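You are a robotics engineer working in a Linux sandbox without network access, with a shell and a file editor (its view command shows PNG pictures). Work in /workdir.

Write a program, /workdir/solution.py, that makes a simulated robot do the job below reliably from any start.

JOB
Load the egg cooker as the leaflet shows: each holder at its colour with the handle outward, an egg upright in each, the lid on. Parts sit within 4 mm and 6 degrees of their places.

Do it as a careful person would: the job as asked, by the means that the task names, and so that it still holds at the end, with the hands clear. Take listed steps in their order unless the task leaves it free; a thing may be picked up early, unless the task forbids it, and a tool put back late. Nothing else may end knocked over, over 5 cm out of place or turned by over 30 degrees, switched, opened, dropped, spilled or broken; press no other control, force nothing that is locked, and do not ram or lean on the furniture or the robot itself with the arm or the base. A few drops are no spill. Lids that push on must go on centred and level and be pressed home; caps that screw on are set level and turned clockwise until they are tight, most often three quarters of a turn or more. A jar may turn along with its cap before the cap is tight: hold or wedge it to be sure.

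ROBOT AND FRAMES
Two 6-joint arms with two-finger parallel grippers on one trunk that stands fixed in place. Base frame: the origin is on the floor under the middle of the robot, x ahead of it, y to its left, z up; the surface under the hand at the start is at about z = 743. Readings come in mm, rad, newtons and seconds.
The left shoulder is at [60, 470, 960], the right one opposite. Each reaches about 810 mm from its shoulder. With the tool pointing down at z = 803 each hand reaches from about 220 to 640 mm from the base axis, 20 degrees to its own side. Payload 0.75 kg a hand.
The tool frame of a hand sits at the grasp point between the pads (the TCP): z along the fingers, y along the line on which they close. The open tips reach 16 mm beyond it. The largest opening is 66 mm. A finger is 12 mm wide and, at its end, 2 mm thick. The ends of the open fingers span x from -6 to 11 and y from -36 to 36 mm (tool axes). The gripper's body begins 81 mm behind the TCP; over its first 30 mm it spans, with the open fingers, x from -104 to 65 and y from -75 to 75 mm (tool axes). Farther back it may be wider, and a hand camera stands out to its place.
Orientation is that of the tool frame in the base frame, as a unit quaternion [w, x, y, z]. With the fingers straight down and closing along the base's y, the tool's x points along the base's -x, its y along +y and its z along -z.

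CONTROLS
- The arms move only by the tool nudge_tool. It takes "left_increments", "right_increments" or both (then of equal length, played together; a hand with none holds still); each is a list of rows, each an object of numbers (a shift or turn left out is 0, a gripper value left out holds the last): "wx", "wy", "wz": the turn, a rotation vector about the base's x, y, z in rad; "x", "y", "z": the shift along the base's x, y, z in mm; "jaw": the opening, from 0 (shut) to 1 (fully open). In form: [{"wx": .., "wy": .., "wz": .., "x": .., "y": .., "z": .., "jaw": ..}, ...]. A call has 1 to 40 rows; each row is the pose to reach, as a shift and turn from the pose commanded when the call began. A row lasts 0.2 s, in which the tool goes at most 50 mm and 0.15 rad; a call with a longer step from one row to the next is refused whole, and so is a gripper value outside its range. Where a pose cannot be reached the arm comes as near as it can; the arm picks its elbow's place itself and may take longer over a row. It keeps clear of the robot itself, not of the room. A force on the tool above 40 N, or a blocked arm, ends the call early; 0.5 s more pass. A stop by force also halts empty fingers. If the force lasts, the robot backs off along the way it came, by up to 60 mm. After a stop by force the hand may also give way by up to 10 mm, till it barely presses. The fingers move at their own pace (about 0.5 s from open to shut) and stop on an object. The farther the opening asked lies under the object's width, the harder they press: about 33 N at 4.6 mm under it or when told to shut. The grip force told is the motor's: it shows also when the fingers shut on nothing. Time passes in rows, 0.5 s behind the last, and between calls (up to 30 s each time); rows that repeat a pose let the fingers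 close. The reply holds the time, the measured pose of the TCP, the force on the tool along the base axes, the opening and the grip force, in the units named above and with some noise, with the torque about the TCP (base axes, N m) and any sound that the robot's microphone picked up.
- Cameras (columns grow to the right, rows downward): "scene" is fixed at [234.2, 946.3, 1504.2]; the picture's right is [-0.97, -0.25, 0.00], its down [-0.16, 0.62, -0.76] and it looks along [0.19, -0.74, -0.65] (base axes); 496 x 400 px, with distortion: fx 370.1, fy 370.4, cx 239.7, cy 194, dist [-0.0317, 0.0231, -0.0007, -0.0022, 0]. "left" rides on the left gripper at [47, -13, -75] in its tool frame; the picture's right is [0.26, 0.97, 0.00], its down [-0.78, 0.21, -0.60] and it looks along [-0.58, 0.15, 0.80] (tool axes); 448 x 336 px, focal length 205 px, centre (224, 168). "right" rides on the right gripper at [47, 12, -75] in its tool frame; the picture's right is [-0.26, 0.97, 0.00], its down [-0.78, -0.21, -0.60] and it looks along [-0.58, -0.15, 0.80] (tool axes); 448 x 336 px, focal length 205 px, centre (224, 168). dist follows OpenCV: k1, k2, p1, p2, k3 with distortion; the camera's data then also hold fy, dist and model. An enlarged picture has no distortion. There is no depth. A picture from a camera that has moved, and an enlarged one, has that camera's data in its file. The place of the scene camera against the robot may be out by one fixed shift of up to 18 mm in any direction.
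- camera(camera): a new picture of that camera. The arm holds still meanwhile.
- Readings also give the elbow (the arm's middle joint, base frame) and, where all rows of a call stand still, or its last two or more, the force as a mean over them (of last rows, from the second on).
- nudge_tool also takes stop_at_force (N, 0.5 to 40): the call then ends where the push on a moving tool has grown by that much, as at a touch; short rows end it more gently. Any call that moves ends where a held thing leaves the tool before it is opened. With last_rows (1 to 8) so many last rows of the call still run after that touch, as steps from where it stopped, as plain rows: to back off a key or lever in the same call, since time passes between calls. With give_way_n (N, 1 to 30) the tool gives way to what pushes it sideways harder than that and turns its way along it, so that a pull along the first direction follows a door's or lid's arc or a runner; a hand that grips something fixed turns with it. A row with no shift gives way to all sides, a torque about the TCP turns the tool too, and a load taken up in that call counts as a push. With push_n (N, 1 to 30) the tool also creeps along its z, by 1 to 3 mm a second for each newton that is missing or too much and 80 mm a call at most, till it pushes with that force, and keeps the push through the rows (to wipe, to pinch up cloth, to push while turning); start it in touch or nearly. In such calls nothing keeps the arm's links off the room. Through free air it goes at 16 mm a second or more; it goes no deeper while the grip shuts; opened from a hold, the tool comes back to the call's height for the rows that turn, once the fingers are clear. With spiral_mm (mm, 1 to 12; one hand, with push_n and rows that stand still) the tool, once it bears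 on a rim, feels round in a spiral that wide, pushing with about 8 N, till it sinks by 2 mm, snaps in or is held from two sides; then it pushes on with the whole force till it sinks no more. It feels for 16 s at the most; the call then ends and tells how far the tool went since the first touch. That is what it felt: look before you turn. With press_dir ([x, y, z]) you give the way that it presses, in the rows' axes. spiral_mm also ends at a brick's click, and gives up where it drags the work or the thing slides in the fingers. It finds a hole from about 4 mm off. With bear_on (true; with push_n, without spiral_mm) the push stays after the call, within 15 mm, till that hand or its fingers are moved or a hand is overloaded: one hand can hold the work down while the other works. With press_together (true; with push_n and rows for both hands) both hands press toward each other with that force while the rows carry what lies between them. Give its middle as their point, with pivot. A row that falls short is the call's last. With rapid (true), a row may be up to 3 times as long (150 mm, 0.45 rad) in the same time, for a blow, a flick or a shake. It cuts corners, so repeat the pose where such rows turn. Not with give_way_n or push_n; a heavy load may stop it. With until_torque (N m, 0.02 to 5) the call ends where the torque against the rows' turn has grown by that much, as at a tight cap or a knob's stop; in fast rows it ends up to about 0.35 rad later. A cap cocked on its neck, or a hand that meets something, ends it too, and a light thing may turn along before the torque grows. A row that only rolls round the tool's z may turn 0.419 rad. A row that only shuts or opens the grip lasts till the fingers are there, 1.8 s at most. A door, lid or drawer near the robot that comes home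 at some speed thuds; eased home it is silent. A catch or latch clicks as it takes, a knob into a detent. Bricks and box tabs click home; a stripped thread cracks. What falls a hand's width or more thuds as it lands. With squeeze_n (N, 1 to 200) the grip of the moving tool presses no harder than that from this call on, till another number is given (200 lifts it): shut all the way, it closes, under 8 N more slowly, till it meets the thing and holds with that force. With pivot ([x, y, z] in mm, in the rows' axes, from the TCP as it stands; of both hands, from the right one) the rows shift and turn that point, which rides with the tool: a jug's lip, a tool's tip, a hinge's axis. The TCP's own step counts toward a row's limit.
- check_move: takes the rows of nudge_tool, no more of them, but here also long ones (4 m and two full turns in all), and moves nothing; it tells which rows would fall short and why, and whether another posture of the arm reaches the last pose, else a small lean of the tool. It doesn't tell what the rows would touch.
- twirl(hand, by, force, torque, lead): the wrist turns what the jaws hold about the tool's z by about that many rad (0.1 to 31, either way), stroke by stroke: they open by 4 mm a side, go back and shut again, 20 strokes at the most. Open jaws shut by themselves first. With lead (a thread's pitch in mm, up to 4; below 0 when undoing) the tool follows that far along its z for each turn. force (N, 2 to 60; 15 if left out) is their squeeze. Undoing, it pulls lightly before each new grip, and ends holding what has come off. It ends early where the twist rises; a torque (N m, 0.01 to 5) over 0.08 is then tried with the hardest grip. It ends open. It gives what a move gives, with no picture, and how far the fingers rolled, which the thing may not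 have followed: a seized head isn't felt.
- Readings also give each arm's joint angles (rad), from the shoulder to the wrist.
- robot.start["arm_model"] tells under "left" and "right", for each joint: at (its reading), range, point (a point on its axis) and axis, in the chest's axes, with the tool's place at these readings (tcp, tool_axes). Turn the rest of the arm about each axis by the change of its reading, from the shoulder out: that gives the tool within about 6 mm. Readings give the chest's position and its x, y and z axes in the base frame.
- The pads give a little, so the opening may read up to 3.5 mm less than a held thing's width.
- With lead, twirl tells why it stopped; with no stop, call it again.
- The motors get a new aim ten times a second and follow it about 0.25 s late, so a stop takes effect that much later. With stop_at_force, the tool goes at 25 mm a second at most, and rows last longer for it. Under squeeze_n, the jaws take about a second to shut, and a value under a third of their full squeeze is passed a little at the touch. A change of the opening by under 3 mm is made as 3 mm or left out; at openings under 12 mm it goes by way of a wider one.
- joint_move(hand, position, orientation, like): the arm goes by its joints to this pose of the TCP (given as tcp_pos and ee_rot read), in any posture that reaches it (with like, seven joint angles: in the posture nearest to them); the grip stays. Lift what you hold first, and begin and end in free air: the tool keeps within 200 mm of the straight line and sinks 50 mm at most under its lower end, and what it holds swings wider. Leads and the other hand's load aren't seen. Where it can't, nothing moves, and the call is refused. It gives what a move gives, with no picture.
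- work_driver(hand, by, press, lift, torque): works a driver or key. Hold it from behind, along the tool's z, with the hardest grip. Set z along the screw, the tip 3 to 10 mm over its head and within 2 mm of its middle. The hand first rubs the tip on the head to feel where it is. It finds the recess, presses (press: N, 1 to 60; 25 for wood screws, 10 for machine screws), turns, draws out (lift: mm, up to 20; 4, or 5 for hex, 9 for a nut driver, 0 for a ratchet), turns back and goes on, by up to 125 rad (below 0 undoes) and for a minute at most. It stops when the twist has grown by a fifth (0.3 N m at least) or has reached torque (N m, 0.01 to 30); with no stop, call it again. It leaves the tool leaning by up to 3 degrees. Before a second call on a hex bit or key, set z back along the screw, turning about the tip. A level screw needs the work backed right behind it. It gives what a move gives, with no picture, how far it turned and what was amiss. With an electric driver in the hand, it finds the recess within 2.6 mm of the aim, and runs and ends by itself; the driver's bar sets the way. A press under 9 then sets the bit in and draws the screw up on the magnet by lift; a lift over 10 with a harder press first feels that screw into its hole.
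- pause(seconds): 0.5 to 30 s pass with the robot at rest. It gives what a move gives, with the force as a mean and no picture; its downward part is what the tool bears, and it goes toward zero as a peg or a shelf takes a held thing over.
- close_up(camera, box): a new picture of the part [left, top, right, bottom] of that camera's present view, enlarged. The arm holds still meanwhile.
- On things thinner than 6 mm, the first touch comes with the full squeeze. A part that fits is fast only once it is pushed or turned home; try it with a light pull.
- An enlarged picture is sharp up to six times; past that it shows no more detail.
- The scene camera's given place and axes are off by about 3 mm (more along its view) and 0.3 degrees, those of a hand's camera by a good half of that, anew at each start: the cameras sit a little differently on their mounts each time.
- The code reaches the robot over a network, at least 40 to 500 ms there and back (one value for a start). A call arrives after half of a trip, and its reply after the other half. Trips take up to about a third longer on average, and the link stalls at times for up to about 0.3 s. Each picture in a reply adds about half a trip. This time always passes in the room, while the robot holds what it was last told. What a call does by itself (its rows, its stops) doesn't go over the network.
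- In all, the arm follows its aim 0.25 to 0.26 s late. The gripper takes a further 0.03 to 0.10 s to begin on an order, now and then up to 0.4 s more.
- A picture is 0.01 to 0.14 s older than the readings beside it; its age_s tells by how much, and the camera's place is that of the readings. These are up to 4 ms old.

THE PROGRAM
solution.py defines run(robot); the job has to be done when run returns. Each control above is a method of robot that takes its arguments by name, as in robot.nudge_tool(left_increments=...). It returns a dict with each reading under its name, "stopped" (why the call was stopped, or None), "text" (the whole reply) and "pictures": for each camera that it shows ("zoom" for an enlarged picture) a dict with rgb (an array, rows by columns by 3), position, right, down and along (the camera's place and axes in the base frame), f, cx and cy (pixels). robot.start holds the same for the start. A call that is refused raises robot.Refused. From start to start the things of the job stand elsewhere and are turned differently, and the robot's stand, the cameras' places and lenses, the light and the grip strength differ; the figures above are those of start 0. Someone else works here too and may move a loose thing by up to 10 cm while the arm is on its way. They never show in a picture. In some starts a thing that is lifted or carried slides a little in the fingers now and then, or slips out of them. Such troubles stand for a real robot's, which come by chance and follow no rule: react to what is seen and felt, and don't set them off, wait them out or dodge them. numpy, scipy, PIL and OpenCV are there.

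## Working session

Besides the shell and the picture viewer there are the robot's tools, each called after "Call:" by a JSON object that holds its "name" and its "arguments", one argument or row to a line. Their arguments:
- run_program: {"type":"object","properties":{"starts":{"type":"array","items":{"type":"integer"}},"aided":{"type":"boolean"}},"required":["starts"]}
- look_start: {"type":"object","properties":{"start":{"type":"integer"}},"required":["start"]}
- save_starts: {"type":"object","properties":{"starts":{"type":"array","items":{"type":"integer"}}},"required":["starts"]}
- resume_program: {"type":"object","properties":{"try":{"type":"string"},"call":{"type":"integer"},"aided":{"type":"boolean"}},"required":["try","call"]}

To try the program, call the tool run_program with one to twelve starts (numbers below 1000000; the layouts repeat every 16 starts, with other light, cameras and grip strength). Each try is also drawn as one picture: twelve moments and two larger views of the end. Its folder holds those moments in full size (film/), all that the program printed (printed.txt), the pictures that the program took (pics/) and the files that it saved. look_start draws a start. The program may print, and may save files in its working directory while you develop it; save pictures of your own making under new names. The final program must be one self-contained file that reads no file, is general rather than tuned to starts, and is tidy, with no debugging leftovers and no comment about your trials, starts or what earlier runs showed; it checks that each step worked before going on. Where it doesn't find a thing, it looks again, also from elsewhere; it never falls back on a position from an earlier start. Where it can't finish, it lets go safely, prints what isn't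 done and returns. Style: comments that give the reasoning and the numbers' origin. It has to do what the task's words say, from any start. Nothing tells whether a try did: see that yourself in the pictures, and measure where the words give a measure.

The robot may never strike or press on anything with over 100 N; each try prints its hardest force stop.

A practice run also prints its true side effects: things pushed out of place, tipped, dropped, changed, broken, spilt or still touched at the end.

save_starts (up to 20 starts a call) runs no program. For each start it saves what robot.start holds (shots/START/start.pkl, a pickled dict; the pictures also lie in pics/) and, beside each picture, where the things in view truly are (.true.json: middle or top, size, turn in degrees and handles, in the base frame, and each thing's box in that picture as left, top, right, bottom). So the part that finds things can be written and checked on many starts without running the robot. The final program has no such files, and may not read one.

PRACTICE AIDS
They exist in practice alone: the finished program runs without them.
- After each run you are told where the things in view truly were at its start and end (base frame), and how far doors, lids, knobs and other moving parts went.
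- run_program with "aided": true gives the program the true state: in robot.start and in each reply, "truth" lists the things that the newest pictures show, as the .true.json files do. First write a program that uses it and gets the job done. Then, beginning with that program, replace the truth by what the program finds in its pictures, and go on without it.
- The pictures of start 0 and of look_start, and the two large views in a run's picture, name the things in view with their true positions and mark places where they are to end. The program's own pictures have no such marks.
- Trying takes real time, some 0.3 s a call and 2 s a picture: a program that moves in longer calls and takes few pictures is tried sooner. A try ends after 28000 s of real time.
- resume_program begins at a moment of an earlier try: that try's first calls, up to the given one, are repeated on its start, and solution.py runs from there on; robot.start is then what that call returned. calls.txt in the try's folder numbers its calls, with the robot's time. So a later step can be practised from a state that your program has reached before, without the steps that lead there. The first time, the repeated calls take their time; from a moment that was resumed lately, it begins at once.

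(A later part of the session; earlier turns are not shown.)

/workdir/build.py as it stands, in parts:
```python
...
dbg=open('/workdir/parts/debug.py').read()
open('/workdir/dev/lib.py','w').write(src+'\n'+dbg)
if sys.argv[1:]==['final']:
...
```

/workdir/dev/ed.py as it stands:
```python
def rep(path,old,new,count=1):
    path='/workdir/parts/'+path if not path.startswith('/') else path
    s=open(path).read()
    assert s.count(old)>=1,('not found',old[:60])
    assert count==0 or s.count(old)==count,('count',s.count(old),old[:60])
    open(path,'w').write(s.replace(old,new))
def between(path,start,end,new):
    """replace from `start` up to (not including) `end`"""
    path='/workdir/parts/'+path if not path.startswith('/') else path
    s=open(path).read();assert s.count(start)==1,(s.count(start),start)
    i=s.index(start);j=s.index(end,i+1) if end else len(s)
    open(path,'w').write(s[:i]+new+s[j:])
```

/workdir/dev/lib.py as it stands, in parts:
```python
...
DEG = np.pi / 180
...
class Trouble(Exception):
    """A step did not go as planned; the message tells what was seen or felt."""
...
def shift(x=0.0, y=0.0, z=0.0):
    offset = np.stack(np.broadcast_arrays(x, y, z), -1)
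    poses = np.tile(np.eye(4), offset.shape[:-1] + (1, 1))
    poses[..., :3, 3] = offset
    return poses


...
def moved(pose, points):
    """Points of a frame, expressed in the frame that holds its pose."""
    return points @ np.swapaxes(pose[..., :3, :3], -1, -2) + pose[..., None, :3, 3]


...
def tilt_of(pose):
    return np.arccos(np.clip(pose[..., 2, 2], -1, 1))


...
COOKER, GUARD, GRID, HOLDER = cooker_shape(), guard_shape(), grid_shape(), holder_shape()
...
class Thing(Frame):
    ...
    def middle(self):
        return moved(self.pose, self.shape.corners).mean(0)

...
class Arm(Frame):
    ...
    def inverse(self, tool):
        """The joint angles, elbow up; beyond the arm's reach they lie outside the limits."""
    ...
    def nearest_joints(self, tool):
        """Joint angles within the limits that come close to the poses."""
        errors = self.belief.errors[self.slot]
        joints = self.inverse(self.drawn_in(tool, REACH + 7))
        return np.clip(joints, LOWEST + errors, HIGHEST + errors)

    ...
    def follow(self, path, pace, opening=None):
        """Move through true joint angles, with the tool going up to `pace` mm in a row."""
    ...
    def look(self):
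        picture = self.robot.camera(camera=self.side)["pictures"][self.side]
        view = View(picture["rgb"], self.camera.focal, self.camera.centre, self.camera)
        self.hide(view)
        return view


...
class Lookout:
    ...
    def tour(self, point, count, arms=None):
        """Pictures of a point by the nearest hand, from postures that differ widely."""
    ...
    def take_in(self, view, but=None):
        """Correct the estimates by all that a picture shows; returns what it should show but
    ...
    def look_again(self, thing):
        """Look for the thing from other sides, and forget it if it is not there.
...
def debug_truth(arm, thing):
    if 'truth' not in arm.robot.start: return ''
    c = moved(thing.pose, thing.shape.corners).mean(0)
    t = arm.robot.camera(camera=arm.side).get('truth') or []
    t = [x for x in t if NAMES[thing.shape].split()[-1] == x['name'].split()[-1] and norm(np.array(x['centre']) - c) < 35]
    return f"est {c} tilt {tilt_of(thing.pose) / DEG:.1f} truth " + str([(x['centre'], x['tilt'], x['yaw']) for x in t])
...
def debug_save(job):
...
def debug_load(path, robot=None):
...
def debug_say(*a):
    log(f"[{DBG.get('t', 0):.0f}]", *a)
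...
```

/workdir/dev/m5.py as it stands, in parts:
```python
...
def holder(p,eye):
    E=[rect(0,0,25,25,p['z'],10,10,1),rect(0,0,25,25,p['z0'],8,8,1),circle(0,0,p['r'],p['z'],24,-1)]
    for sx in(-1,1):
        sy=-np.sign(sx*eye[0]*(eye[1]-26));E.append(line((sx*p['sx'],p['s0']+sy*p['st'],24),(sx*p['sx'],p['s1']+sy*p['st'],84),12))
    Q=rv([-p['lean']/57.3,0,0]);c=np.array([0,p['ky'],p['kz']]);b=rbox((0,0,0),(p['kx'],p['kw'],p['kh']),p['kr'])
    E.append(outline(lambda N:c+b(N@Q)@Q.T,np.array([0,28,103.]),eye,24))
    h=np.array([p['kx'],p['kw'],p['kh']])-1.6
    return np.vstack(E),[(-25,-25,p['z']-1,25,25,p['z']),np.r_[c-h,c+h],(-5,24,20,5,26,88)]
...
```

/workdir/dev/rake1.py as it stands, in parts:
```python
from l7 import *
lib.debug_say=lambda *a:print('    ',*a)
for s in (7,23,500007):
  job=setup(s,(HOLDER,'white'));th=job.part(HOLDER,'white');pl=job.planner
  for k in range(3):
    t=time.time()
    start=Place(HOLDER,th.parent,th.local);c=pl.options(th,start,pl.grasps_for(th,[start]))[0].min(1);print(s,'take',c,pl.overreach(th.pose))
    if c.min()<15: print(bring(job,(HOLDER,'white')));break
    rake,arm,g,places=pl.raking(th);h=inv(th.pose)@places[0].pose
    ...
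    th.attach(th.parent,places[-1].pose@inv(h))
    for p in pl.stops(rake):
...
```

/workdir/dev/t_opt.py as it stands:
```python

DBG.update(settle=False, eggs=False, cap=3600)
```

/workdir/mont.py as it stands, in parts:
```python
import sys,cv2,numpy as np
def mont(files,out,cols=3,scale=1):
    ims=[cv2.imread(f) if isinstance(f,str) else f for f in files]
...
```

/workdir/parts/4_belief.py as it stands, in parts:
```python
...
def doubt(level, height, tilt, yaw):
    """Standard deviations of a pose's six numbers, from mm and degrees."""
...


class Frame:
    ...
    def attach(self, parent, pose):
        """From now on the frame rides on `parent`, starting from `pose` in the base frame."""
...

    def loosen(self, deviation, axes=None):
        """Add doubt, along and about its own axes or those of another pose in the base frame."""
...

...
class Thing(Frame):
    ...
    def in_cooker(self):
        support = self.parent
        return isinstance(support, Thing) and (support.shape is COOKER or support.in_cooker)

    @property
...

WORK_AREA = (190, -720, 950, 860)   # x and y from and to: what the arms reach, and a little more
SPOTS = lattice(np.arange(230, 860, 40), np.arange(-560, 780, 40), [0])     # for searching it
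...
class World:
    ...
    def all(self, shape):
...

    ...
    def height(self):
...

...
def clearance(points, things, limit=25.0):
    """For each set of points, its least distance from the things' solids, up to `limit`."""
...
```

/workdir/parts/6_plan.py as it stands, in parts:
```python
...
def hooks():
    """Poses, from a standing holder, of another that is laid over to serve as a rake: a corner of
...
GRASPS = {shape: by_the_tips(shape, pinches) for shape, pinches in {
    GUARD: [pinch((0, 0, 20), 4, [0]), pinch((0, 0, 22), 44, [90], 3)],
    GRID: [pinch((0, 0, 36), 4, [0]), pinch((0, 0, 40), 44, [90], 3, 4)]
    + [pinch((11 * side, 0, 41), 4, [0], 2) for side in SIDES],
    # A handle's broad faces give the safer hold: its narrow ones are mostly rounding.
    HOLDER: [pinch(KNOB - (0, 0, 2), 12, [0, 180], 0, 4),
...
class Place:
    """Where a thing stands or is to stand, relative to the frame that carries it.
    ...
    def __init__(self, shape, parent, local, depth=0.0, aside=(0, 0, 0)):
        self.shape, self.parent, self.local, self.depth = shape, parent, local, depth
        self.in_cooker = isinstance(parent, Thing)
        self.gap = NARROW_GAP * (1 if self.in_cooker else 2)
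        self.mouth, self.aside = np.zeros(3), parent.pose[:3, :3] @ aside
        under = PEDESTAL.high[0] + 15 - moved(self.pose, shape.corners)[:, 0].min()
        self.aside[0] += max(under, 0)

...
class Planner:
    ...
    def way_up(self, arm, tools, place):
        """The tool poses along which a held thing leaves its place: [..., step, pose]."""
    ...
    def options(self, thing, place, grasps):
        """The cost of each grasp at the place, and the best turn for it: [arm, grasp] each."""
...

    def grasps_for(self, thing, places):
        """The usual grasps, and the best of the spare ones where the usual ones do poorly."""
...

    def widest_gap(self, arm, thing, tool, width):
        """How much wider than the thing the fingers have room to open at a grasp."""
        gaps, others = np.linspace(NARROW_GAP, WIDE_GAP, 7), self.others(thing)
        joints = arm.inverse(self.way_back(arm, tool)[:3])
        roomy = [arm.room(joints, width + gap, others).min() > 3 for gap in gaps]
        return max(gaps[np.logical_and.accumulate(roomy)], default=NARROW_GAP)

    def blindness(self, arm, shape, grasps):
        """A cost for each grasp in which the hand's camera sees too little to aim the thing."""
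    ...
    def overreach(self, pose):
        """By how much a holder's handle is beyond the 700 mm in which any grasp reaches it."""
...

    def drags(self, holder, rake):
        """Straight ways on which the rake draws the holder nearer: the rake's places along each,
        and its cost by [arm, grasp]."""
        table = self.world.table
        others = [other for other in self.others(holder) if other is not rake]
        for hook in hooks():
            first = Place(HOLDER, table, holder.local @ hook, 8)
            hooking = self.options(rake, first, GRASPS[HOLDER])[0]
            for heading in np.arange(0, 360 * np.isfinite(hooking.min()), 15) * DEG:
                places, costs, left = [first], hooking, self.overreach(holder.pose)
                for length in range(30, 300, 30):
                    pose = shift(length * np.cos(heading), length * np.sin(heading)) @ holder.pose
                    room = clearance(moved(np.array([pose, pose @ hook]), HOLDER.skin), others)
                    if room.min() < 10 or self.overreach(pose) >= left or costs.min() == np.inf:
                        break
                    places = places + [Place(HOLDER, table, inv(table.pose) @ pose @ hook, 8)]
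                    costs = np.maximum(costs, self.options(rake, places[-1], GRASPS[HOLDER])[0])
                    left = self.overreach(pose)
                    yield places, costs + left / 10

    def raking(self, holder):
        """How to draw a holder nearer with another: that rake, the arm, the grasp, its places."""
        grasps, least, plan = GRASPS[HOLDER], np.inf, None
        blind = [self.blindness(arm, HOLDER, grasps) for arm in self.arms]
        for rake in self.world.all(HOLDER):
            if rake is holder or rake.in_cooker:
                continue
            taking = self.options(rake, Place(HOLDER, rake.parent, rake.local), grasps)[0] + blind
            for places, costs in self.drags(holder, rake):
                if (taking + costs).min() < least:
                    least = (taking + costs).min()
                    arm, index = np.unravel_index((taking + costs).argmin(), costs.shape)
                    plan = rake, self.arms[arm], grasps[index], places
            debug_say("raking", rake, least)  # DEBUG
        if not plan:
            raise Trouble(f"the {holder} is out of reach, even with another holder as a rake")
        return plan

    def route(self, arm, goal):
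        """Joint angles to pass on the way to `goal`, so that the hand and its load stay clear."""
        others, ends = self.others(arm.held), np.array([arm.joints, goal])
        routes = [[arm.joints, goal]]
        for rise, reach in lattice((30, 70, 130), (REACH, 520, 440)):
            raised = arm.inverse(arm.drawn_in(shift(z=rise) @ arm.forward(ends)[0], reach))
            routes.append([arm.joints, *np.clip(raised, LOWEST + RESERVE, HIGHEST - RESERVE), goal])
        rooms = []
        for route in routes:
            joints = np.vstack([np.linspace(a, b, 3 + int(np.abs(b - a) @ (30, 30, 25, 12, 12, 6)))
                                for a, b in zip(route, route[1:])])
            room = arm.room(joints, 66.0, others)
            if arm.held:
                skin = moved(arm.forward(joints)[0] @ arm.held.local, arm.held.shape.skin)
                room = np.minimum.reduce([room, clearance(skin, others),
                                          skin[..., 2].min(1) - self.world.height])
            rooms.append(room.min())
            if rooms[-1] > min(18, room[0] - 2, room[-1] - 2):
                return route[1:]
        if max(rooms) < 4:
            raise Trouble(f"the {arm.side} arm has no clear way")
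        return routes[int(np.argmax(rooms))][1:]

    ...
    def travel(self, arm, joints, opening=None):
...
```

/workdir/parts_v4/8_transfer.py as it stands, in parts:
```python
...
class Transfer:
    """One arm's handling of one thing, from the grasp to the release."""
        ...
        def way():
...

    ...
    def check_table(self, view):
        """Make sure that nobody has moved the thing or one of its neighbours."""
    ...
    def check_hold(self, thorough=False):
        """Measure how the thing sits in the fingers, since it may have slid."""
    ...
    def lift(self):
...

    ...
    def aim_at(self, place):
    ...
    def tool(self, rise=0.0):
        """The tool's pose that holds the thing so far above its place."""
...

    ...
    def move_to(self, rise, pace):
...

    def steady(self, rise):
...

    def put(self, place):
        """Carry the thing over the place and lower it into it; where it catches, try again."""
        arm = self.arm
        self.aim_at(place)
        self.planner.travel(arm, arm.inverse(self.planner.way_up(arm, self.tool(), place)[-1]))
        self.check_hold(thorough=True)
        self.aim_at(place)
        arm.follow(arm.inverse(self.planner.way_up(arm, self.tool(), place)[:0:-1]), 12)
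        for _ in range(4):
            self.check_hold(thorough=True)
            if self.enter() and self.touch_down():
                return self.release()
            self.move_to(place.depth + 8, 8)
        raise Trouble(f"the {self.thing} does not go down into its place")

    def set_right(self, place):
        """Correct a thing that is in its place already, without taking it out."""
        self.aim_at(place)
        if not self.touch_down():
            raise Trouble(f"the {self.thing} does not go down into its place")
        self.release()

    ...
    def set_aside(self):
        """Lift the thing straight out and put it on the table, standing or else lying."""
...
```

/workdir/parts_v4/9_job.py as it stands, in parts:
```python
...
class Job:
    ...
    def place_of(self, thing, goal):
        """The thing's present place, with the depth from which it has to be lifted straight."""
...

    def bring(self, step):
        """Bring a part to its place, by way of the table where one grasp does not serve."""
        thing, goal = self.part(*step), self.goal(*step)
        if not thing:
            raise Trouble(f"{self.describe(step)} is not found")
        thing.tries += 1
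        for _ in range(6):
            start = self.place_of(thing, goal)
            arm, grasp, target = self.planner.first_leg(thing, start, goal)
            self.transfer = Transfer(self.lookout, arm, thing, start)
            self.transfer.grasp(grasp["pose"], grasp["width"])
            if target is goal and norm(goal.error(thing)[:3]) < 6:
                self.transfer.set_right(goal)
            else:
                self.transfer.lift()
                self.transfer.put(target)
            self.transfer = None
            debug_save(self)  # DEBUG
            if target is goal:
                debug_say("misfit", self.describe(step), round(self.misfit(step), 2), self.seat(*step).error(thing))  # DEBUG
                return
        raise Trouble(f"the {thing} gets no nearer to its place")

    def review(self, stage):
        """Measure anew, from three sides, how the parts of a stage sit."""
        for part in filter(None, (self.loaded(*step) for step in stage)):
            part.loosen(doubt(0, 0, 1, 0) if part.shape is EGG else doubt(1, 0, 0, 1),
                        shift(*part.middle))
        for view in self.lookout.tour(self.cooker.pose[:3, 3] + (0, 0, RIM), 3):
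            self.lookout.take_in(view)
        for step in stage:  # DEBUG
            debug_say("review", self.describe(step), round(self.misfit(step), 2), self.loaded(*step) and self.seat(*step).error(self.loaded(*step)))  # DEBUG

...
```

```bash
cd /workdir/dev; export OMP_NUM_THREADS=1; cat > /tmp/e.py <<'E'
import sys; sys.path.insert(0,'/workdir/dev')
from ed import *
between('6_plan.py','''    def drags(self''','''    def route(self, arm, goal):''','''    def drags(self, holder, rake):
        """Straight ways on which the rake draws a standing holder nearer: the rake's places along
        each, and its cost by [arm, grasp]."""
        others = [other for other in self.others(holder) if other is not rake]
        for hook in hooks() if tilt_of(holder.pose) < 5 * DEG else ():
            first = Place(HOLDER, holder, hook, 8)
            hooking = self.options(rake, first, GRASPS[HOLDER])[0]
            for heading in np.arange(0, 360, 15) * DEG:
                places, costs, left = [first], hooking, self.overreach(holder.pose)
                while costs.min() < np.inf:
                    drag = shift(*30 * len(places) * np.array([np.cos(heading), np.sin(heading)]))
                    pair = holder.pose @ np.array([drag, drag @ hook])
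                    if (self.overreach(pair[0]) >= left
                            or clearance(moved(pair, HOLDER.skin), others).min() < 10):
                        break
                    places = places + [Place(HOLDER, holder, drag @ hook, 8)]
                    costs = np.maximum(costs, self.options(rake, places[-1], GRASPS[HOLDER])[0])
                    left = self.overreach(pair[0])
                    yield places, costs + left / 5

    def raking(self, holder):
        """How to get at a holder that no hand can take: another holder to serve as a rake, the
        arm, the grasp and the rake's places.  With no places it is just to be put out of the way."""
        grasps, least, plan = GRASPS[HOLDER], np.inf, None
        blind = [self.blindness(arm, HOLDER, grasps) for arm in self.arms]
        for rake in self.world.all(HOLDER):
            if rake is holder or rake.in_cooker:
                continue
            taking = self.options(rake, Place(HOLDER, rake.parent, rake.local), grasps)[0] + blind
            apart = norm(rake.middle - holder.middle)
            for places, costs in [*self.drags(holder, rake), ([], apart if apart < 170 else np.inf)]:
                costs = costs + taking
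                if costs.min() < least:
                    arm, index = np.unravel_index(costs.argmin(), costs.shape)
                    least, plan = costs.min(), (rake, self.arms[arm], grasps[index], places)
            debug_say("raking", rake, least)  # DEBUG
        if not plan:
            raise Trouble(f"no hand can get at the {holder}")
        return plan

''')
rep('6_plan.py','''    def widest_gap(''','''    def can_take(self, thing, place):
        return self.options(thing, place, self.grasps_for(thing, [place]))[0].min() < np.inf

    def widest_gap(''')
rep('6_plan.py','self.in_cooker = isinstance(parent, Thing)','self.in_cooker = is_of_cooker(parent)')
rep('4_belief.py','''        support = self.parent
        return isinstance(support, Thing) and (support.shape is COOKER or support.in_cooker)
''','''        return is_of_cooker(self.parent)
''')
rep('4_belief.py','''WORK_AREA = ''','''def is_of_cooker(frame):
    """Whether the frame is the cooker, or a thing that it carries."""
    return isinstance(frame, Thing) and (frame.shape is COOKER or frame.in_cooker)


WORK_AREA = ''')
between('8_transfer.py','''    def put(self, place):''','''        for _ in range(4):
            self.check_hold(thorough=True)''','''    def carry_over(self, place):
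        """Carry the thing to just above the place."""
        arm = self.arm
        self.aim_at(place)
        self.planner.travel(arm, arm.inverse(self.planner.way_up(arm, self.tool(), place)[-1]))
        self.check_hold(thorough=True)
        self.aim_at(place)
        arm.follow(arm.inverse(self.planner.way_up(arm, self.tool(), place)[:0:-1]), 12)

    def put(self, place):
        """Lower the thing into the place; where it catches, try again."""
        self.carry_over(place)
''')
rep('8_transfer.py','''    def set_right(self, place):''','''    def rake(self, holder, places):
        """Hook the thing into the holder's ring and draw that along."""
        arm = self.arm
        self.carry_over(places[0])
        self.check_table(arm.look())
        self.check_hold(thorough=True)
        self.steady(13)
        debug_say("hook", debug_truth(arm, self.thing), debug_truth(arm, holder))  # DEBUG
        self.move_to(0, 3)
        tools = np.array([place.pose for place in places]) @ inv(self.thing.local)
        arm.follow(arm.nearest_joints(tools), 6)
        holder.attach(self.world.table, places[-1].pose @ inv(places[0].local))
        holder.loosen(doubt(12, 0.3, 0.1, 15))
        debug_say("dragged", self.height(), debug_truth(arm, self.thing), debug_truth(arm, holder))  # DEBUG

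    def set_right(self, place):''')
rep('9_job.py','''        for _ in range(6):
            start = self.place_of(thing, goal)
''','''        for _ in range(7):
            start = self.place_of(thing, goal)
            if (thing.shape is HOLDER and not thing.in_cooker
                    and not self.planner.can_take(thing, start)):
                self.get_at(thing)
                continue
''')
rep('9_job.py','''    def review(self, stage):''','''    def get_at(self, holder):
        """Rake a holder that is out of reach nearer, or else put aside a neighbour that bars it."""
        for view in self.lookout.tour(holder.middle, 3):
            self.lookout.take_in(view)
        rake, arm, grasp, places = self.planner.raking(holder)
        debug_say("rake", rake, arm.side, grasp["width"], len(places))  # DEBUG
        rake.tries += 1
        self.transfer = Transfer(self.lookout, arm, rake, Place(HOLDER, rake.parent, rake.local))
        self.transfer.grasp(grasp["pose"], grasp["width"])
        self.transfer.lift()
        if places:
            self.transfer.rake(holder, places)
        self.transfer.set_aside()
        self.transfer = None
        if not self.lookout.look_again(holder):
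            raise Trouble(f"the {holder} is not where the rake should have left it")
        debug_save(self)  # DEBUG

    def review(self, stage):''')
E
python3 /tmp/e.py; cd ..; sed -i 's/cap=3600/cap=5000/' dev/t_opt.py; python3 build.py dev/t_opt.py; cd dev; python3 rake1.py 2>&1 | grep -v raking
```

```text
2293 lines
7 take [inf inf] 155.43390150266907
   84 s red holder right w 18.0 lean 24.0 hook 12 18 drag [-125.  -129.5] j [0.51, 1.05, 0.85, 0.78, 0.39, 0.01]
   aside [305.   0.]
7 take [inf 1.3] 0
R1L0>4w18
23 take [inf inf] 88.87359208821317
   96 s red holder right w 18.0 lean 29.0 hook 12 18 drag [-125.  -129.5] j [0.6, 1.04, 0.85, 0.66, 0.45, 0.18]
   aside [275.  30.]
23 take [inf 1.3] 0
R1L0>1w18
500007 take [inf inf] 109.90611922310177
   10 s green holder left w 18.0 lean -43.0 hook 12 18 drag [-145.9 -151.1] j [-0.68, 1.01, 0.82, 0.6, 0.63, 1.15]
   aside [290.  15.]
500007 take [inf 1.7] 22.357117503837344
R2L0>3w18
```

Call:
{"name": "run_program", "arguments": {
  "starts": [7,23,500007,15],
  "aided": true
}}

```text
start 7: the program ran to its end; ended at 2599 s after 1763 calls; force stops 0; side effects: none; picture: runs/034_start7/film.png
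truly, at the start (base frame, mm): element guard middle [427.0, 406.0, 763.0], turned 128.0 degrees; holder grid middle [809.0, 417.0, 772.0], turned -91.0 degrees; red egg holder middle [658.0, -187.0, 803.0], turned 68.0 degrees; brown egg middle [569.0, -268.0, 781.0], turned -93.0 degrees; yellow egg holder middle [459.0, -51.0, 803.0], turned 20.0 degrees; brown egg middle [522.0, -435.0, 775.0], turned 171.0 degrees; green egg holder middle [566.0, -24.0, 803.0], turned 85.0 degrees; brown egg middle [635.0, -271.0, 781.0], turned -93.0 degrees; blue egg holder middle [400.0, -134.0, 803.0], turned 173.0 degrees; brown egg middle [591.0, -424.0, 775.0], turned -124.0 degrees; white egg holder middle [749.0, 3.0, 803.0], turned -74.0 degrees; brown egg middle [701.0, -275.0, 781.0], turned -93.0 degrees; black egg holder middle [547.0, -119.0, 803.0], turned -117.0 degrees; brown egg middle [779.0, -264.0, 775.0], turned 15.0 degrees; cooker lid middle [571.0, 667.0, 762.0], turned 51.0 degrees
truly, at the end (base frame, mm): element guard middle [594.0, 153.0, 793.0], turned 87.0 degrees; holder grid middle [593.0, 154.0, 814.0], turned -93.0 degrees; red egg holder middle [554.0, 227.0, 845.0], turned 87.0 degrees; brown egg middle [637.0, 220.0, 822.0], turned 41.0 degrees; yellow egg holder middle [550.0, 157.0, 845.0], turned 87.0 degrees; brown egg middle [629.0, 83.0, 822.0], turned -159.0 degrees; green egg holder middle [545.0, 87.0, 845.0], turned 86.0 degrees; brown egg middle [550.0, 87.0, 822.0], turned -43.0 degrees; blue egg holder middle [641.0, 220.0, 845.0], turned -93.0 degrees; brown egg middle [632.0, 153.0, 822.0], turned -94.0 degrees; white egg holder middle [637.0, 153.0, 845.0], turned -93.0 degrees; brown egg middle [554.0, 157.0, 822.0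], turned -6.0 degrees; black egg holder middle [634.0, 83.0, 845.0], turned -93.0 degrees; brown egg middle [559.0, 227.0, 822.0], turned -85.0 degrees; cooker lid middle [595.0, 154.0, 866.0], turned 87.0 degrees
Trouble: the left arm cannot reach that pose
Trouble: the egg does not go down into its place
The egg cooker is loaded.
END offset [-6.9  2.5 -0.3] guard:1.5/0 grid:0.8/0 holder:1.2/0,1.3/0,1.9/0,0.6/0,0.3/0,0.1/0 egg:1.0/0,1.1/2,2.0/2,0.6/1,0.8/1,0.3/0 lid:1.4/0

start 23: the program ran to its end; ended at 835 s after 475 calls; force stops 0; side effects: none; picture: runs/034_start23/film.png
truly, at the start (base frame, mm): element guard middle [380.0, 459.0, 761.0], turned 128.0 degrees; holder grid middle [762.0, 470.0, 770.0], turned -91.0 degrees; red egg holder middle [611.0, -135.0, 801.0], turned 68.0 degrees; brown egg middle [522.0, -215.0, 778.0], turned -93.0 degrees; yellow egg holder middle [412.0, 2.0, 801.0], turned 20.0 degrees; brown egg middle [474.0, -382.0, 772.0], turned 171.0 degrees; green egg holder middle [519.0, 28.0, 801.0], turned 85.0 degrees; brown egg middle [588.0, -219.0, 778.0], turned -93.0 degrees; blue egg holder middle [353.0, -81.0, 801.0], turned 173.0 degrees; brown egg middle [544.0, -371.0, 772.0], turned -124.0 degrees; white egg holder middle [702.0, 55.0, 801.0], turned -74.0 degrees; brown egg middle [654.0, -223.0, 778.0], turned -93.0 degrees; black egg holder middle [500.0, -67.0, 801.0], turned -117.0 degrees; brown egg middle [732.0, -212.0, 772.0], turned 15.0 degrees; cooker lid middle [525.0, 720.0, 760.0], turned 51.0 degrees; egg board middle [586.0, -252.0, 754.0], turned -93.0 degrees
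truly, at the end (base frame, mm): element guard middle [546.0, 207.0, 791.0], turned 87.0 degrees; holder grid middle [847.0, 480.0, 770.0], turned -91.0 degrees; red egg holder middle [611.0, -135.0, 801.0], turned 68.0 degrees; brown egg middle [522.0, -215.0, 778.0], turned -93.0 degrees; yellow egg holder middle [412.0, 2.0, 801.0], turned 20.0 degrees; brown egg middle [474.0, -382.0, 772.0], turned 171.0 degrees; green egg holder middle [519.0, 28.0, 801.0], turned 85.0 degrees; brown egg middle [588.0, -219.0, 778.0], turned -93.0 degrees; blue egg holder middle [353.0, -81.0, 801.0], turned 173.0 degrees; brown egg middle [544.0, -371.0, 772.0], turned -124.0 degrees; white egg holder middle [702.0, 55.0, 801.0], turned -74.0 degrees; brown egg middle [654.0, -223.0, 778.0], turned -93.0 degrees; black egg holder middle [500.0, -67.0, 801.0], turned -117.0 degrees; brown egg middle [732.0, -212.0, 772.0], turned 15.0 degrees; cooker lid middle [525.0, 720.0, 760.0], turned 51.0 degrees
Trouble: the holder grid is no longer where it was
Trouble: no hand can bring the holder grid to its place
Trouble: no hand can bring the holder grid to its place
Trouble: no hand can bring the holder grid to its place
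Trouble: no hand can bring the holder grid to its place
Trouble: no hand can bring the holder grid to its place
Trouble: no hand can bring the holder grid to its place
Trouble: no hand can bring the holder grid to its place
Giving up: nothing more may go in while a part is out of its place
Not in place: the holder grid, the holder for the black mark, the holder for the white mark, the holder for the blue mark, the holder for the green mark, the holder for the yellow mark, the holder for the red mark, the egg for the black mark, the egg for the white mark, the egg for the blue mark, the egg for the green mark, the egg for the yellow mark, the egg for the red mark, the lid
END offset [-5.2  4.1 -1.6] guard:0.0/0 grid: holder: egg: lid:

start 500007: the program ran to its end; ended at 324 s after 204 calls; force stops 0; side effects: none; picture: runs/034_start500007/film.png
truly, at the start (base frame, mm): element guard middle [433.0, 506.0, 767.0], turned 128.0 degrees; holder grid middle [815.0, 517.0, 776.0], turned -91.0 degrees; red egg holder middle [664.0, -88.0, 807.0], turned 68.0 degrees; brown egg middle [575.0, -168.0, 784.0], turned -93.0 degrees; yellow egg holder middle [465.0, 49.0, 807.0], turned 20.0 degrees; brown egg middle [527.0, -335.0, 778.0], turned 171.0 degrees; green egg holder middle [572.0, 75.0, 807.0], turned 85.0 degrees; brown egg middle [640.0, -172.0, 784.0], turned -93.0 degrees; blue egg holder middle [406.0, -34.0, 807.0], turned 173.0 degrees; brown egg middle [597.0, -324.0, 778.0], turned -124.0 degrees; white egg holder middle [754.0, 103.0, 807.0], turned -74.0 degrees; brown egg middle [706.0, -175.0, 784.0], turned -93.0 degrees; black egg holder middle [553.0, -20.0, 807.0], turned -117.0 degrees; brown egg middle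 [785.0, -164.0, 778.0], turned 15.0 degrees; cooker lid middle [577.0, 767.0, 766.0], turned 51.0 degrees
truly, at the end (base frame, mm): element guard middle [596.0, 271.0, 872.0], turned 85.0 degrees; holder grid middle [815.0, 517.0, 776.0], turned -91.0 degrees; red egg holder middle [664.0, -88.0, 807.0], turned 68.0 degrees; brown egg middle [575.0, -168.0, 784.0], turned -93.0 degrees; yellow egg holder middle [465.0, 49.0, 807.0], turned 20.0 degrees; brown egg middle [527.0, -335.0, 778.0], turned 171.0 degrees; green egg holder middle [572.0, 75.0, 807.0], turned 85.0 degrees; brown egg middle [640.0, -172.0, 784.0], turned -93.0 degrees; blue egg holder middle [406.0, -34.0, 807.0], turned 173.0 degrees; brown egg middle [597.0, -324.0, 778.0], turned -124.0 degrees; white egg holder middle [754.0, 103.0, 807.0], turned -74.0 degrees; brown egg middle [706.0, -175.0, 784.0], turned -93.0 degrees; black egg holder middle [553.0, -20.0, 807.0], turned -117.0 degrees; brown egg middle [785.0, -164.0, 778.0], turned 15.0 degrees; cooker lid middle [577.0, 767.0, 766.0], turned 51.0 degrees
Trouble: the element guard does not go down into its place
Trouble: there is no place to set the element guard down
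Trouble: there is no place to set the element guard down
Trouble: there is no place to set the element guard down
Trouble: there is no place to set the element guard down
Giving up: one trouble follows another
Not in place: the element guard, the holder grid, the holder for the black mark, the holder for the white mark, the holder for the blue mark, the holder for the green mark, the holder for the yellow mark, the holder for the red mark, the egg for the black mark, the egg for the white mark, the egg for the blue mark, the egg for the green mark, the egg for the yellow mark, the egg for the red mark, the lid

start 15: the program ran to its end; ended at 1379 s after 814 calls; force stops 0; side effects: none; picture: runs/034_start15/film.png
truly, at the start (base frame, mm): element guard middle [325.0, 354.0, 761.0], turned -129.0 degrees; holder grid middle [659.0, 376.0, 770.0], turned -88.0 degrees; red egg holder middle [609.0, -266.0, 801.0], turned 116.0 degrees; brown egg middle [468.0, -382.0, 778.0], turned -91.0 degrees; yellow egg holder middle [305.0, -33.0, 801.0], turned 113.0 degrees; brown egg middle [466.0, -448.0, 778.0], turned -91.0 degrees; green egg holder middle [637.0, -149.0, 801.0], turned 106.0 degrees; brown egg middle [534.0, -384.0, 778.0], turned -91.0 degrees; blue egg holder middle [348.0, -166.0, 801.0], turned -147.0 degrees; brown egg middle [532.0, -450.0, 778.0], turned -91.0 degrees; white egg holder middle [675.0, -41.0, 801.0], turned 60.0 degrees; brown egg middle [600.0, -385.0, 778.0], turned -91.0 degrees; black egg holder middle [488.0, -146.0, 801.0], turned 84.0 degrees; brown egg middle [711.0, -322.0, 772.0], turned -101.0 degrees; cooker lid middle [536.0, 576.0, 760.0], turned -11.0 degrees; egg board middle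 [533.0, -417.0, 754.0], turned -91.0 degrees
truly, at the end (base frame, mm): element guard middle [529.0, 87.0, 791.0], turned 89.0 degrees; holder grid middle [528.0, 87.0, 812.0], turned -90.0 degrees; red egg holder middle [609.0, -266.0, 801.0], turned 116.0 degrees; brown egg middle [468.0, -382.0, 778.0], turned -91.0 degrees; yellow egg holder middle [305.0, -33.0, 801.0], turned 113.0 degrees; brown egg middle [466.0, -448.0, 778.0], turned -91.0 degrees; green egg holder middle [637.0, -149.0, 801.0], turned 106.0 degrees; brown egg middle [534.0, -384.0, 778.0], turned -91.0 degrees; blue egg holder middle [572.0, 157.0, 843.0], turned -91.0 degrees; brown egg middle [532.0, -450.0, 778.0], turned -91.0 degrees; white egg holder middle [675.0, -41.0, 801.0], turned 60.0 degrees; brown egg middle [600.0, -385.0, 778.0], turned -91.0 degrees; black egg holder middle [571.0, 16.0, 843.0], turned -90.0 degrees; brown egg middle [711.0, -322.0, 772.0], turned -101.0 degrees; cooker lid middle [536.0, 576.0, 760.0], turned -11.0 degrees
Trouble: the holder for the white mark is not found
Trouble: the holder for the white mark is not found
Trouble: the holder for the white mark is not found
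Trouble: the holder for the white mark is not found
Trouble: the holder for the white mark is not found
Trouble: the holder for the white mark is not found
Trouble: the holder for the white mark is not found
Trouble: the holder for the white mark is not found
Giving up: nothing more may go in while a part is out of its place
Not in place: the holder for the white mark, the holder for the green mark, the holder for the yellow mark, the holder for the red mark, the egg for the black mark, the egg for the white mark, the egg for the blue mark, the egg for the green mark, the egg for the yellow mark, the egg for the red mark, the lid
END offset [-3.8  4.6 -0.5] guard:1.2/0 grid:0.2/0 holder:0.7/0,0.5/0 egg: lid:
```

```bash
cd /workdir; grep -n "TROUBLE\|search\|found.*holder\|forget\|absent" runs/034_start15/log.txt | cut -c1-130 | head -30; echo; grep -v "fit#" runs/034_start500007/log.txt | sed -n '/plan element/,$p' | cut -c1-190 | head -40; echo; grep -v "fit#" runs/034_start7/log.txt | sed -n '/raking/,/plan white/p' | cut -c1-230
```

```text
6:[18] found holder grid [657.1 370.9 772.4] 0
18:[18] found red holder [ 607.4 -271.   803.1] 0
20:[18] found black holder [ 486.2 -152.2  803. ] 0
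22:[18] found green holder [ 635.  -154.4  803. ] 0
24:[142] search [ 550.  -120.   764.9] ['element guard', 'egg board', 'egg', 'holder']
26:[176] found blue holder [ 350.7 -169.   801.8] 0
27:[176] search [350.   80.  764.8] ['element guard', 'egg board', 'egg', 'holder']
28:[217] search [670.  40. 765.] ['element guard', 'egg board', 'egg', 'holder']
30:[250] found white holder [678.3 -42.2 801.9] 0
31:[250] search [350.  320.  764.9] ['element guard', 'egg board', 'egg', 'holder']
34:[273] search [670.  280.  765.1] ['egg board', 'egg', 'holder']
35:[304] search [ 350.  -120.   765.1] ['egg board', 'egg', 'holder']
36:[341] search [ 630.  -280.   764.8] ['egg board', 'egg', 'holder']
37:[351] absent egg 1.0 336
38:[351] absent egg 1.0 358
47:[367] search [ 510.  -480.   764.8] ['egg', 'holder']
50:[384] search [350.  440.  765.1] ['holder']
51:[409] search [630. 400. 765.] ['holder']
52:[441] search [670. -80. 765.] ['holder']
53:[479] search [ 310.  -280.   764.9] ['holder']
54:[497] search [470. -40. 765.] ['holder']
56:[511] found yellow holder [308.  -33.9 802.1] 0
206:[869] TROUBLE the holder for the white mark is not found
265:[1016] TROUBLE the holder for the white mark is not found
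269:[1067] TROUBLE the holder for the white mark is not found
273:[1118] TROUBLE the holder for the white mark is not found
277:[1168] TROUBLE the holder for the white mark is not found
281:[1219] TROUBLE the holder for the white mark is not found
285:[1269] TROUBLE the holder for the white mark is not found
289:[1320] TROUBLE the holder for the white mark is not found

[179] plan element guard take [ 0. inf] leave [0.4 inf] -> left 0.5 goal lean/roll [12.  0.] w 4.0 tips [ 0.  0. 20.] 1
[190] bend 186 at grasp [-0.6 -0.6  0.  -0.1 -0.1 -0.3]
[193] closed 3.5 [-0.  -1.5  0.   0.1  0.1 -0.2] 
[196] in hand True 3.5 [-0.5 -0.   0.3 -0.1  0.1 -0.1] 
[196] put costs 0.41738759105506407
[200] in hand True 3.5 [-6.1  0.1  1.5  0.1 -0.1 -0.7] est [598.5 245.6 901.9] tilt 0.8 truth [([598.0, 245.0, 899.0], 1, 86.0)]
[200] put costs 0.35585491009533593
[205] in hand True 3.5 [-10.5   0.    0.4  -0.2   0.2  -0. ] est [599.3 244.1 879.4] tilt 0.6 truth [([598.0, 255.0, 878.0], 0, 87.0)]
[211] hover [ 0.2 -0.1 78.1 -0.2 -0.  -0.3]
[212] down 60.0 [ 4.  -0.4 62.4  0.3 -0.1 -0.1] [2.1, -2.5, 1.9]
[212] in hand True 3.5 [-8.1 -0.  -0.6 -0.1 -5.7 -0.1] 
[214] down 80.0 [ 4.1 -2.2 73.4 -0.5  0.1 -0.5] [2.6, -2.3, -6.0]
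[214] in hand True 3.5 [-6.9 -0.2 -1.  -0.4 -8.1  0.2] est [599.3 248.8 869.8] tilt 2.6 truth [([598.0, 261.0, 870.0], 3, 87.0)]
[234] hover [ 3.  -0.7 78.2  0.1  0.  -0.4]
[236] down 60.0 [ 4.6 -1.1 61.9  0.2  0.  -0.1] [1.6, -2.0, 2.9]
[236] in hand True 3.5 [ -4.4  -0.2  -1.6  -0.1 -14.3   0.2] 
[238] down 80.0 [ 3.3 -1.5 74.6 -0.3  0.3 -0.3] [2.0, -2.1, -6.1]
[238] in hand True 3.5 [ -3.6  -0.1  -1.9  -0.3 -16.2   0.3] est [598.8 248.6 870.9] tilt 2.3 truth [([597.0, 261.0, 871.0], 2, 87.0)]
[248] hover [ 0.4 -0.4 78.5 -0.2 -0.2  0. ]
[250] down 60.0 [ 2.5 -0.7 61.4  0.3  0.1 -0.1] [1.8, -1.4, 1.6]
[250] in hand True 3.5 [  1.8   0.1  -1.9   0.3 -27.8  -0. ] 
[252] down 80.0 [ 0.1 -1.1 75.9 -0.3  0.5 -0.2] [4.6, -2.1, -4.8]
[252] in hand True 3.5 [  4.9  -0.   -1.6  -0.1 -34.6   0.2] est [600.2 252.5 871.6] tilt 7.3 truth [([599.0, 264.0, 872.0], 7, 87.0)]
[262] hover [-0.2  0.1 76.8  0.1  0.1 -0.3]
[263] down 60.0 [ 1.2 -0.2 60.1  0.   0.2 -0.1] [2.1, -0.8, 1.6]
[263] in hand True 3.5 [ 10.7   0.1  -0.    0.3 -47.6  -0.1] 
[266] down 80.0 [ 0.7 -1.5 73.2 -0.5  0.6 -0.4] [2.4, -0.3, -4.9]
[266] TROUBLE the element guard does not go down into its place
[270] in hand True 3.5 [ 13.7  -0.2   1.6  -0.4 -55.1   0.3] est [599.  254.  896.7] tilt 9.0 truth [([598.0, 266.0, 898.0], 9, 86.0)]
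[270] TROUBLE there is no place to set the element guard down
[277] in hand True 3.5 [ 13.7  -0.1   1.6  -0.3 -55.    0.1] est [598.5 256.1 913. ] tilt 9.9 truth [([597.0, 268.0, 914.0], 10, 86.0)]
[277] TROUBLE there is no place to set the element guard down
[283] in hand True 3.5 [ 13.7  -0.1   1.6  -0.2 -55.    0. ] est [597.7 257.6 917. ] tilt 10.6 truth [([596.0, 269.0, 918.0], 11, 85.0)]
[283] TROUBLE there is no place to set the element guard down
[290] in hand True 3.5 [ 13.7  -0.1   1.6  -0.1 -54.9  -0. ] est [597.9 259.5 918.3] tilt 11.4 truth [([597.0, 271.0, 919.0], 11, 85.0)]
[290] TROUBLE there is no place to set the element guard down

[686] raking yellow holder 9.86268366383427
[686] raking blue holder 4.991759712185265
[686] raking red holder 4.991759712185265
[686] raking green holder 4.991759712185265
[686] rake blue holder right 12.0 7
[724] bend 179 at grasp [-0.6  0.1  0.3  0.  -0.  -0.1]
[726] closed 10.9 [-0.7  0.6  0.3 -0.1 -0.   0. ] 
[730] in hand True 10.9 [ 0.1 -1.5  0.9 -0.8 -0.  -0.1] 
[730] put costs 0.4846796937905326
[740] in hand True 10.9 [-0.1 -1.3  0.2 -0.7  0.1 -0.7] est [686.6 -15.6 930.9] tilt 84.6 truth [([681.0, -13.0, 931.0], 85, -68.0)]
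[740] put costs 0.4177015812566555
[744] in hand True 10.9 [-0.1 -1.3  0.1 -0.7  0.1 -0.6] est [688.  -18.1 819.1] tilt 84.9 truth [([682.0, -15.0, 819.0], 85, -69.0)]
[746] hover [ 7.9  8.   0.6  0.1 -0.   0.1]
[746] hook est [686.8 -15.  814.6] tilt 85.1 truth [([681.0, -11.0, 816.0], 85, -69.0)] est [755.1   0.9 803.6] tilt 0.0 truth [([749.0, 3.0, 803.0], 0, -74.0)]
[748] down 0 [-3.9 -1.7  1.5 -0.2  0.6  0.3] [-7.8, -4.7, 2.2]
[756] dragged -0.49970649779425 est [ 561.  -143.9  802.8] tilt 85.1 truth [([556.0, -140.0, 803.0], 86, -69.0)] est [ 630.3 -128.7  803.7] tilt 0.0 truth [([625.0, -118.0, 803.0], 0, -63.0)]
[760] in hand True 10.9 [-0.1 -0.8  0.1 -0.3  0.1 -0.7] est [ 558.5 -144.1  963.1] tilt 84.8 truth [([554.0, -141.0, 964.0], 86, -68.0)]
[760] put costs 2.2633916214457646
[765] in hand True 10.9 [-1.7  1.5 -0.5  1.   1.1  0.2] est [307.8 -26.6 912. ] tilt 98.7 truth [([303.0, -26.0, 913.0], 100, -94.0)]
[765] put costs 1.1221557916066796
[769] in hand True 10.9 [ 0.7  0.3 -0.7  0.3 -0.3 -0.2] est [307.8 -28.1 775.2] tilt 101.0 truth [([302.0, -27.0, 775.0], 101, -87.0)]
[772] hover [ 5.5  0.6 -1.2  0.   0.2 -0.1]
[772] hover [ 5.5  0.6 -1.2  0.   0.2 -0.1]
[773] down 0 [ 0.6  0.8  0.4 -0.   0.1  0. ] [-2.3, -1.0, 3.5]
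[774] press 2.5 [-0.2  0.8  0.2  0.   0.  -0.1] [-2.9, -2.9, 6.8]
[774] before release 
[780] left True [-0.7  0.7  0.2 -0.1 -0.5  0. ] est [307.9 -27.7 764.3] tilt 100.5 truth [([302.0, -27.0, 765.0], 100, -90.0)]
saved 8 t = 785.9
[786] plan white holder take [inf 1.4] leave [5.6 inf] -> right 12.0 [275. 120.] lean/roll [-36.   0.] w 18.0 tips [ 0.  31.4 95.8] 61
```

```bash
cd /workdir; sed -n '/plan element/,$p' runs/034_start500007/log.txt | cut -c1-150 | head -24; grep -n "cooker \[" runs/034_start500007/log.txt | cut -c1-120; cd dev; python3 - <<'E'
from lib import *
for r in ('034_start15/job00','034_start15/job04'):
    j=debug_load(f'../runs/{r}.pkl');print([(t.middle[:2].round().tolist(),{k:round(float(v),1) for k,v in t.votes.items()}) for t in j.world.all(HOLDER)])
E
```

```text
[179] plan element guard take [ 0. inf] leave [0.4 inf] -> left 0.5 goal lean/roll [12.  0.] w 4.0 tips [ 0.  0. 20.] 1
   fit#19 left element guard: q=0.96 hits=203 step=[ 0.6 -2.2  1.7] [-0.   0.1  0. ] s=8
   fit#20 left element guard: q=0.95 hits=155 step=[0.4 0.4 0.4] [0.1 0.1 0. ] s=2
   fit#21 left element guard: q=0.92 hits=142 step=[ 0.4  0.8 -0.4] [0.1 0.1 0. ] s=6
[190] bend 186 at grasp [-0.6 -0.6  0.  -0.1 -0.1 -0.3]
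[193] closed 3.5 [-0.  -1.5  0.   0.1  0.1 -0.2] 
   fit#22 left element guard: q=0.90 hits=99 step=[-0.6 -0.1  0.4] [-0.2  0.2  0.2] s=0
[196] in hand True 3.5 [-0.5 -0.   0.3 -0.1  0.1 -0.1] 
[196] put costs 0.41738759105506407
   fit#23 left element guard: q=0.94 hits=103 step=[-0.  0.  0.] [ 0.1 -0.1 -0. ] s=0
   fit#24 scene element guard: q=0.60 hits=117 step=[ 2.5 -0.7  0. ] [-0.1 -0.2 -0.5] s=15
   fit#25 scene element guard: q=0.76 hits=138 step=[-5.8  0.5  1.3] [ 0.1 -0.2 -0.6] s=4
[200] in hand True 3.5 [-6.1  0.1  1.5  0.1 -0.1 -0.7] est [598.5 245.6 901.9] tilt 0.8 truth [([598.0, 245.0, 899.0], 1, 86.0)]
[200] put costs 0.35585491009533593
   fit#26 left element guard: q=0.93 hits=106 step=[-5.  -0.1 -1.9] [-0.1  0.4  0.4] s=21
   fit#27 left element guard: q=0.94 hits=107 step=[-5.  -0.1 -1.9] [-0.   0.4  0.5] s=3
   fit#28 scene element guard: q=0.76 hits=133 step=[0.9 1.4 1.8] [-0.4  0.1  0.1] s=5
   fit#29 scene element guard: q=0.75 hits=130 step=[0.3 1.  1.4] [-0.7  0.1  0.2] s=2
[205] in hand True 3.5 [-10.5   0.    0.4  -0.2   0.2  -0. ] est [599.3 244.1 879.4] tilt 0.6 truth [([598.0, 255.0, 878.0], 0, 87.0)]
[211] hover [ 0.2 -0.1 78.1 -0.2 -0.  -0.3]
[212] down 60.0 [ 4.  -0.4 62.4  0.3 -0.1 -0.1] [2.1, -2.5, 1.9]
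   fit#30 left element guard: q=0.94 hits=112 step=[ 2.4 -0.  -1.1] [ 0.1 -5.4 -0.1] s=29
   fit#31 left element guard: q=0.94 hits=111 step=[ 2.4 -0.  -0.9] [ 0.2 -5.9 -0.1] s=1
[212] in hand True 3.5 [-8.1 -0.  -0.6 -0.1 -5.7 -0.1] 
2:[15] found cooker [589.8 251.1 806.6] 0
35:[170] cooker [601.6 251.4 749.2] -93.33987022200625 [ 9. 10.  5. 10. 10.  9.] [3 4 5 0 1 2]
[([614.0, -266.0], {'red': 5.4}), ([492.0, -146.0], {'black': 7.4}), ([641.0, -149.0], {'green': 8.3}), ([352.0, -168.0], {'blue': 4.3}), ([678.0, -41.0], {'white': 2.8, 'black': 0.6}), ([308.0, -34.0], {'yellow': 0.5})]
[([614.0, -270.0], {'red': 5.4}), ([301.0, 121.0], {'black': 7.4}), ([641.0, -154.0], {'green': 9.0}), ([353.0, -172.0], {'blue': 4.9}), ([679.0, -45.0], {'white': 3.4, 'black': 3.4}), ([309.0, -38.0], {'yellow': 1.1})]
```

```bash
cd /workdir; python3 - <<'E'
import cv2,numpy as np
from mont import mont
R='runs/034_start500007/'
ims=[cv2.imread(R+f'fit{k:03d}.jpg') for k in (23,24,25,27)]
ims=[cv2.resize(i,None,fx=720/i.shape[1],fy=720/i.shape[1],interpolation=cv2.INTER_AREA) for i in ims]
mont(ims,'v/a.png',2,1)
E
```

```text
(no output)
```

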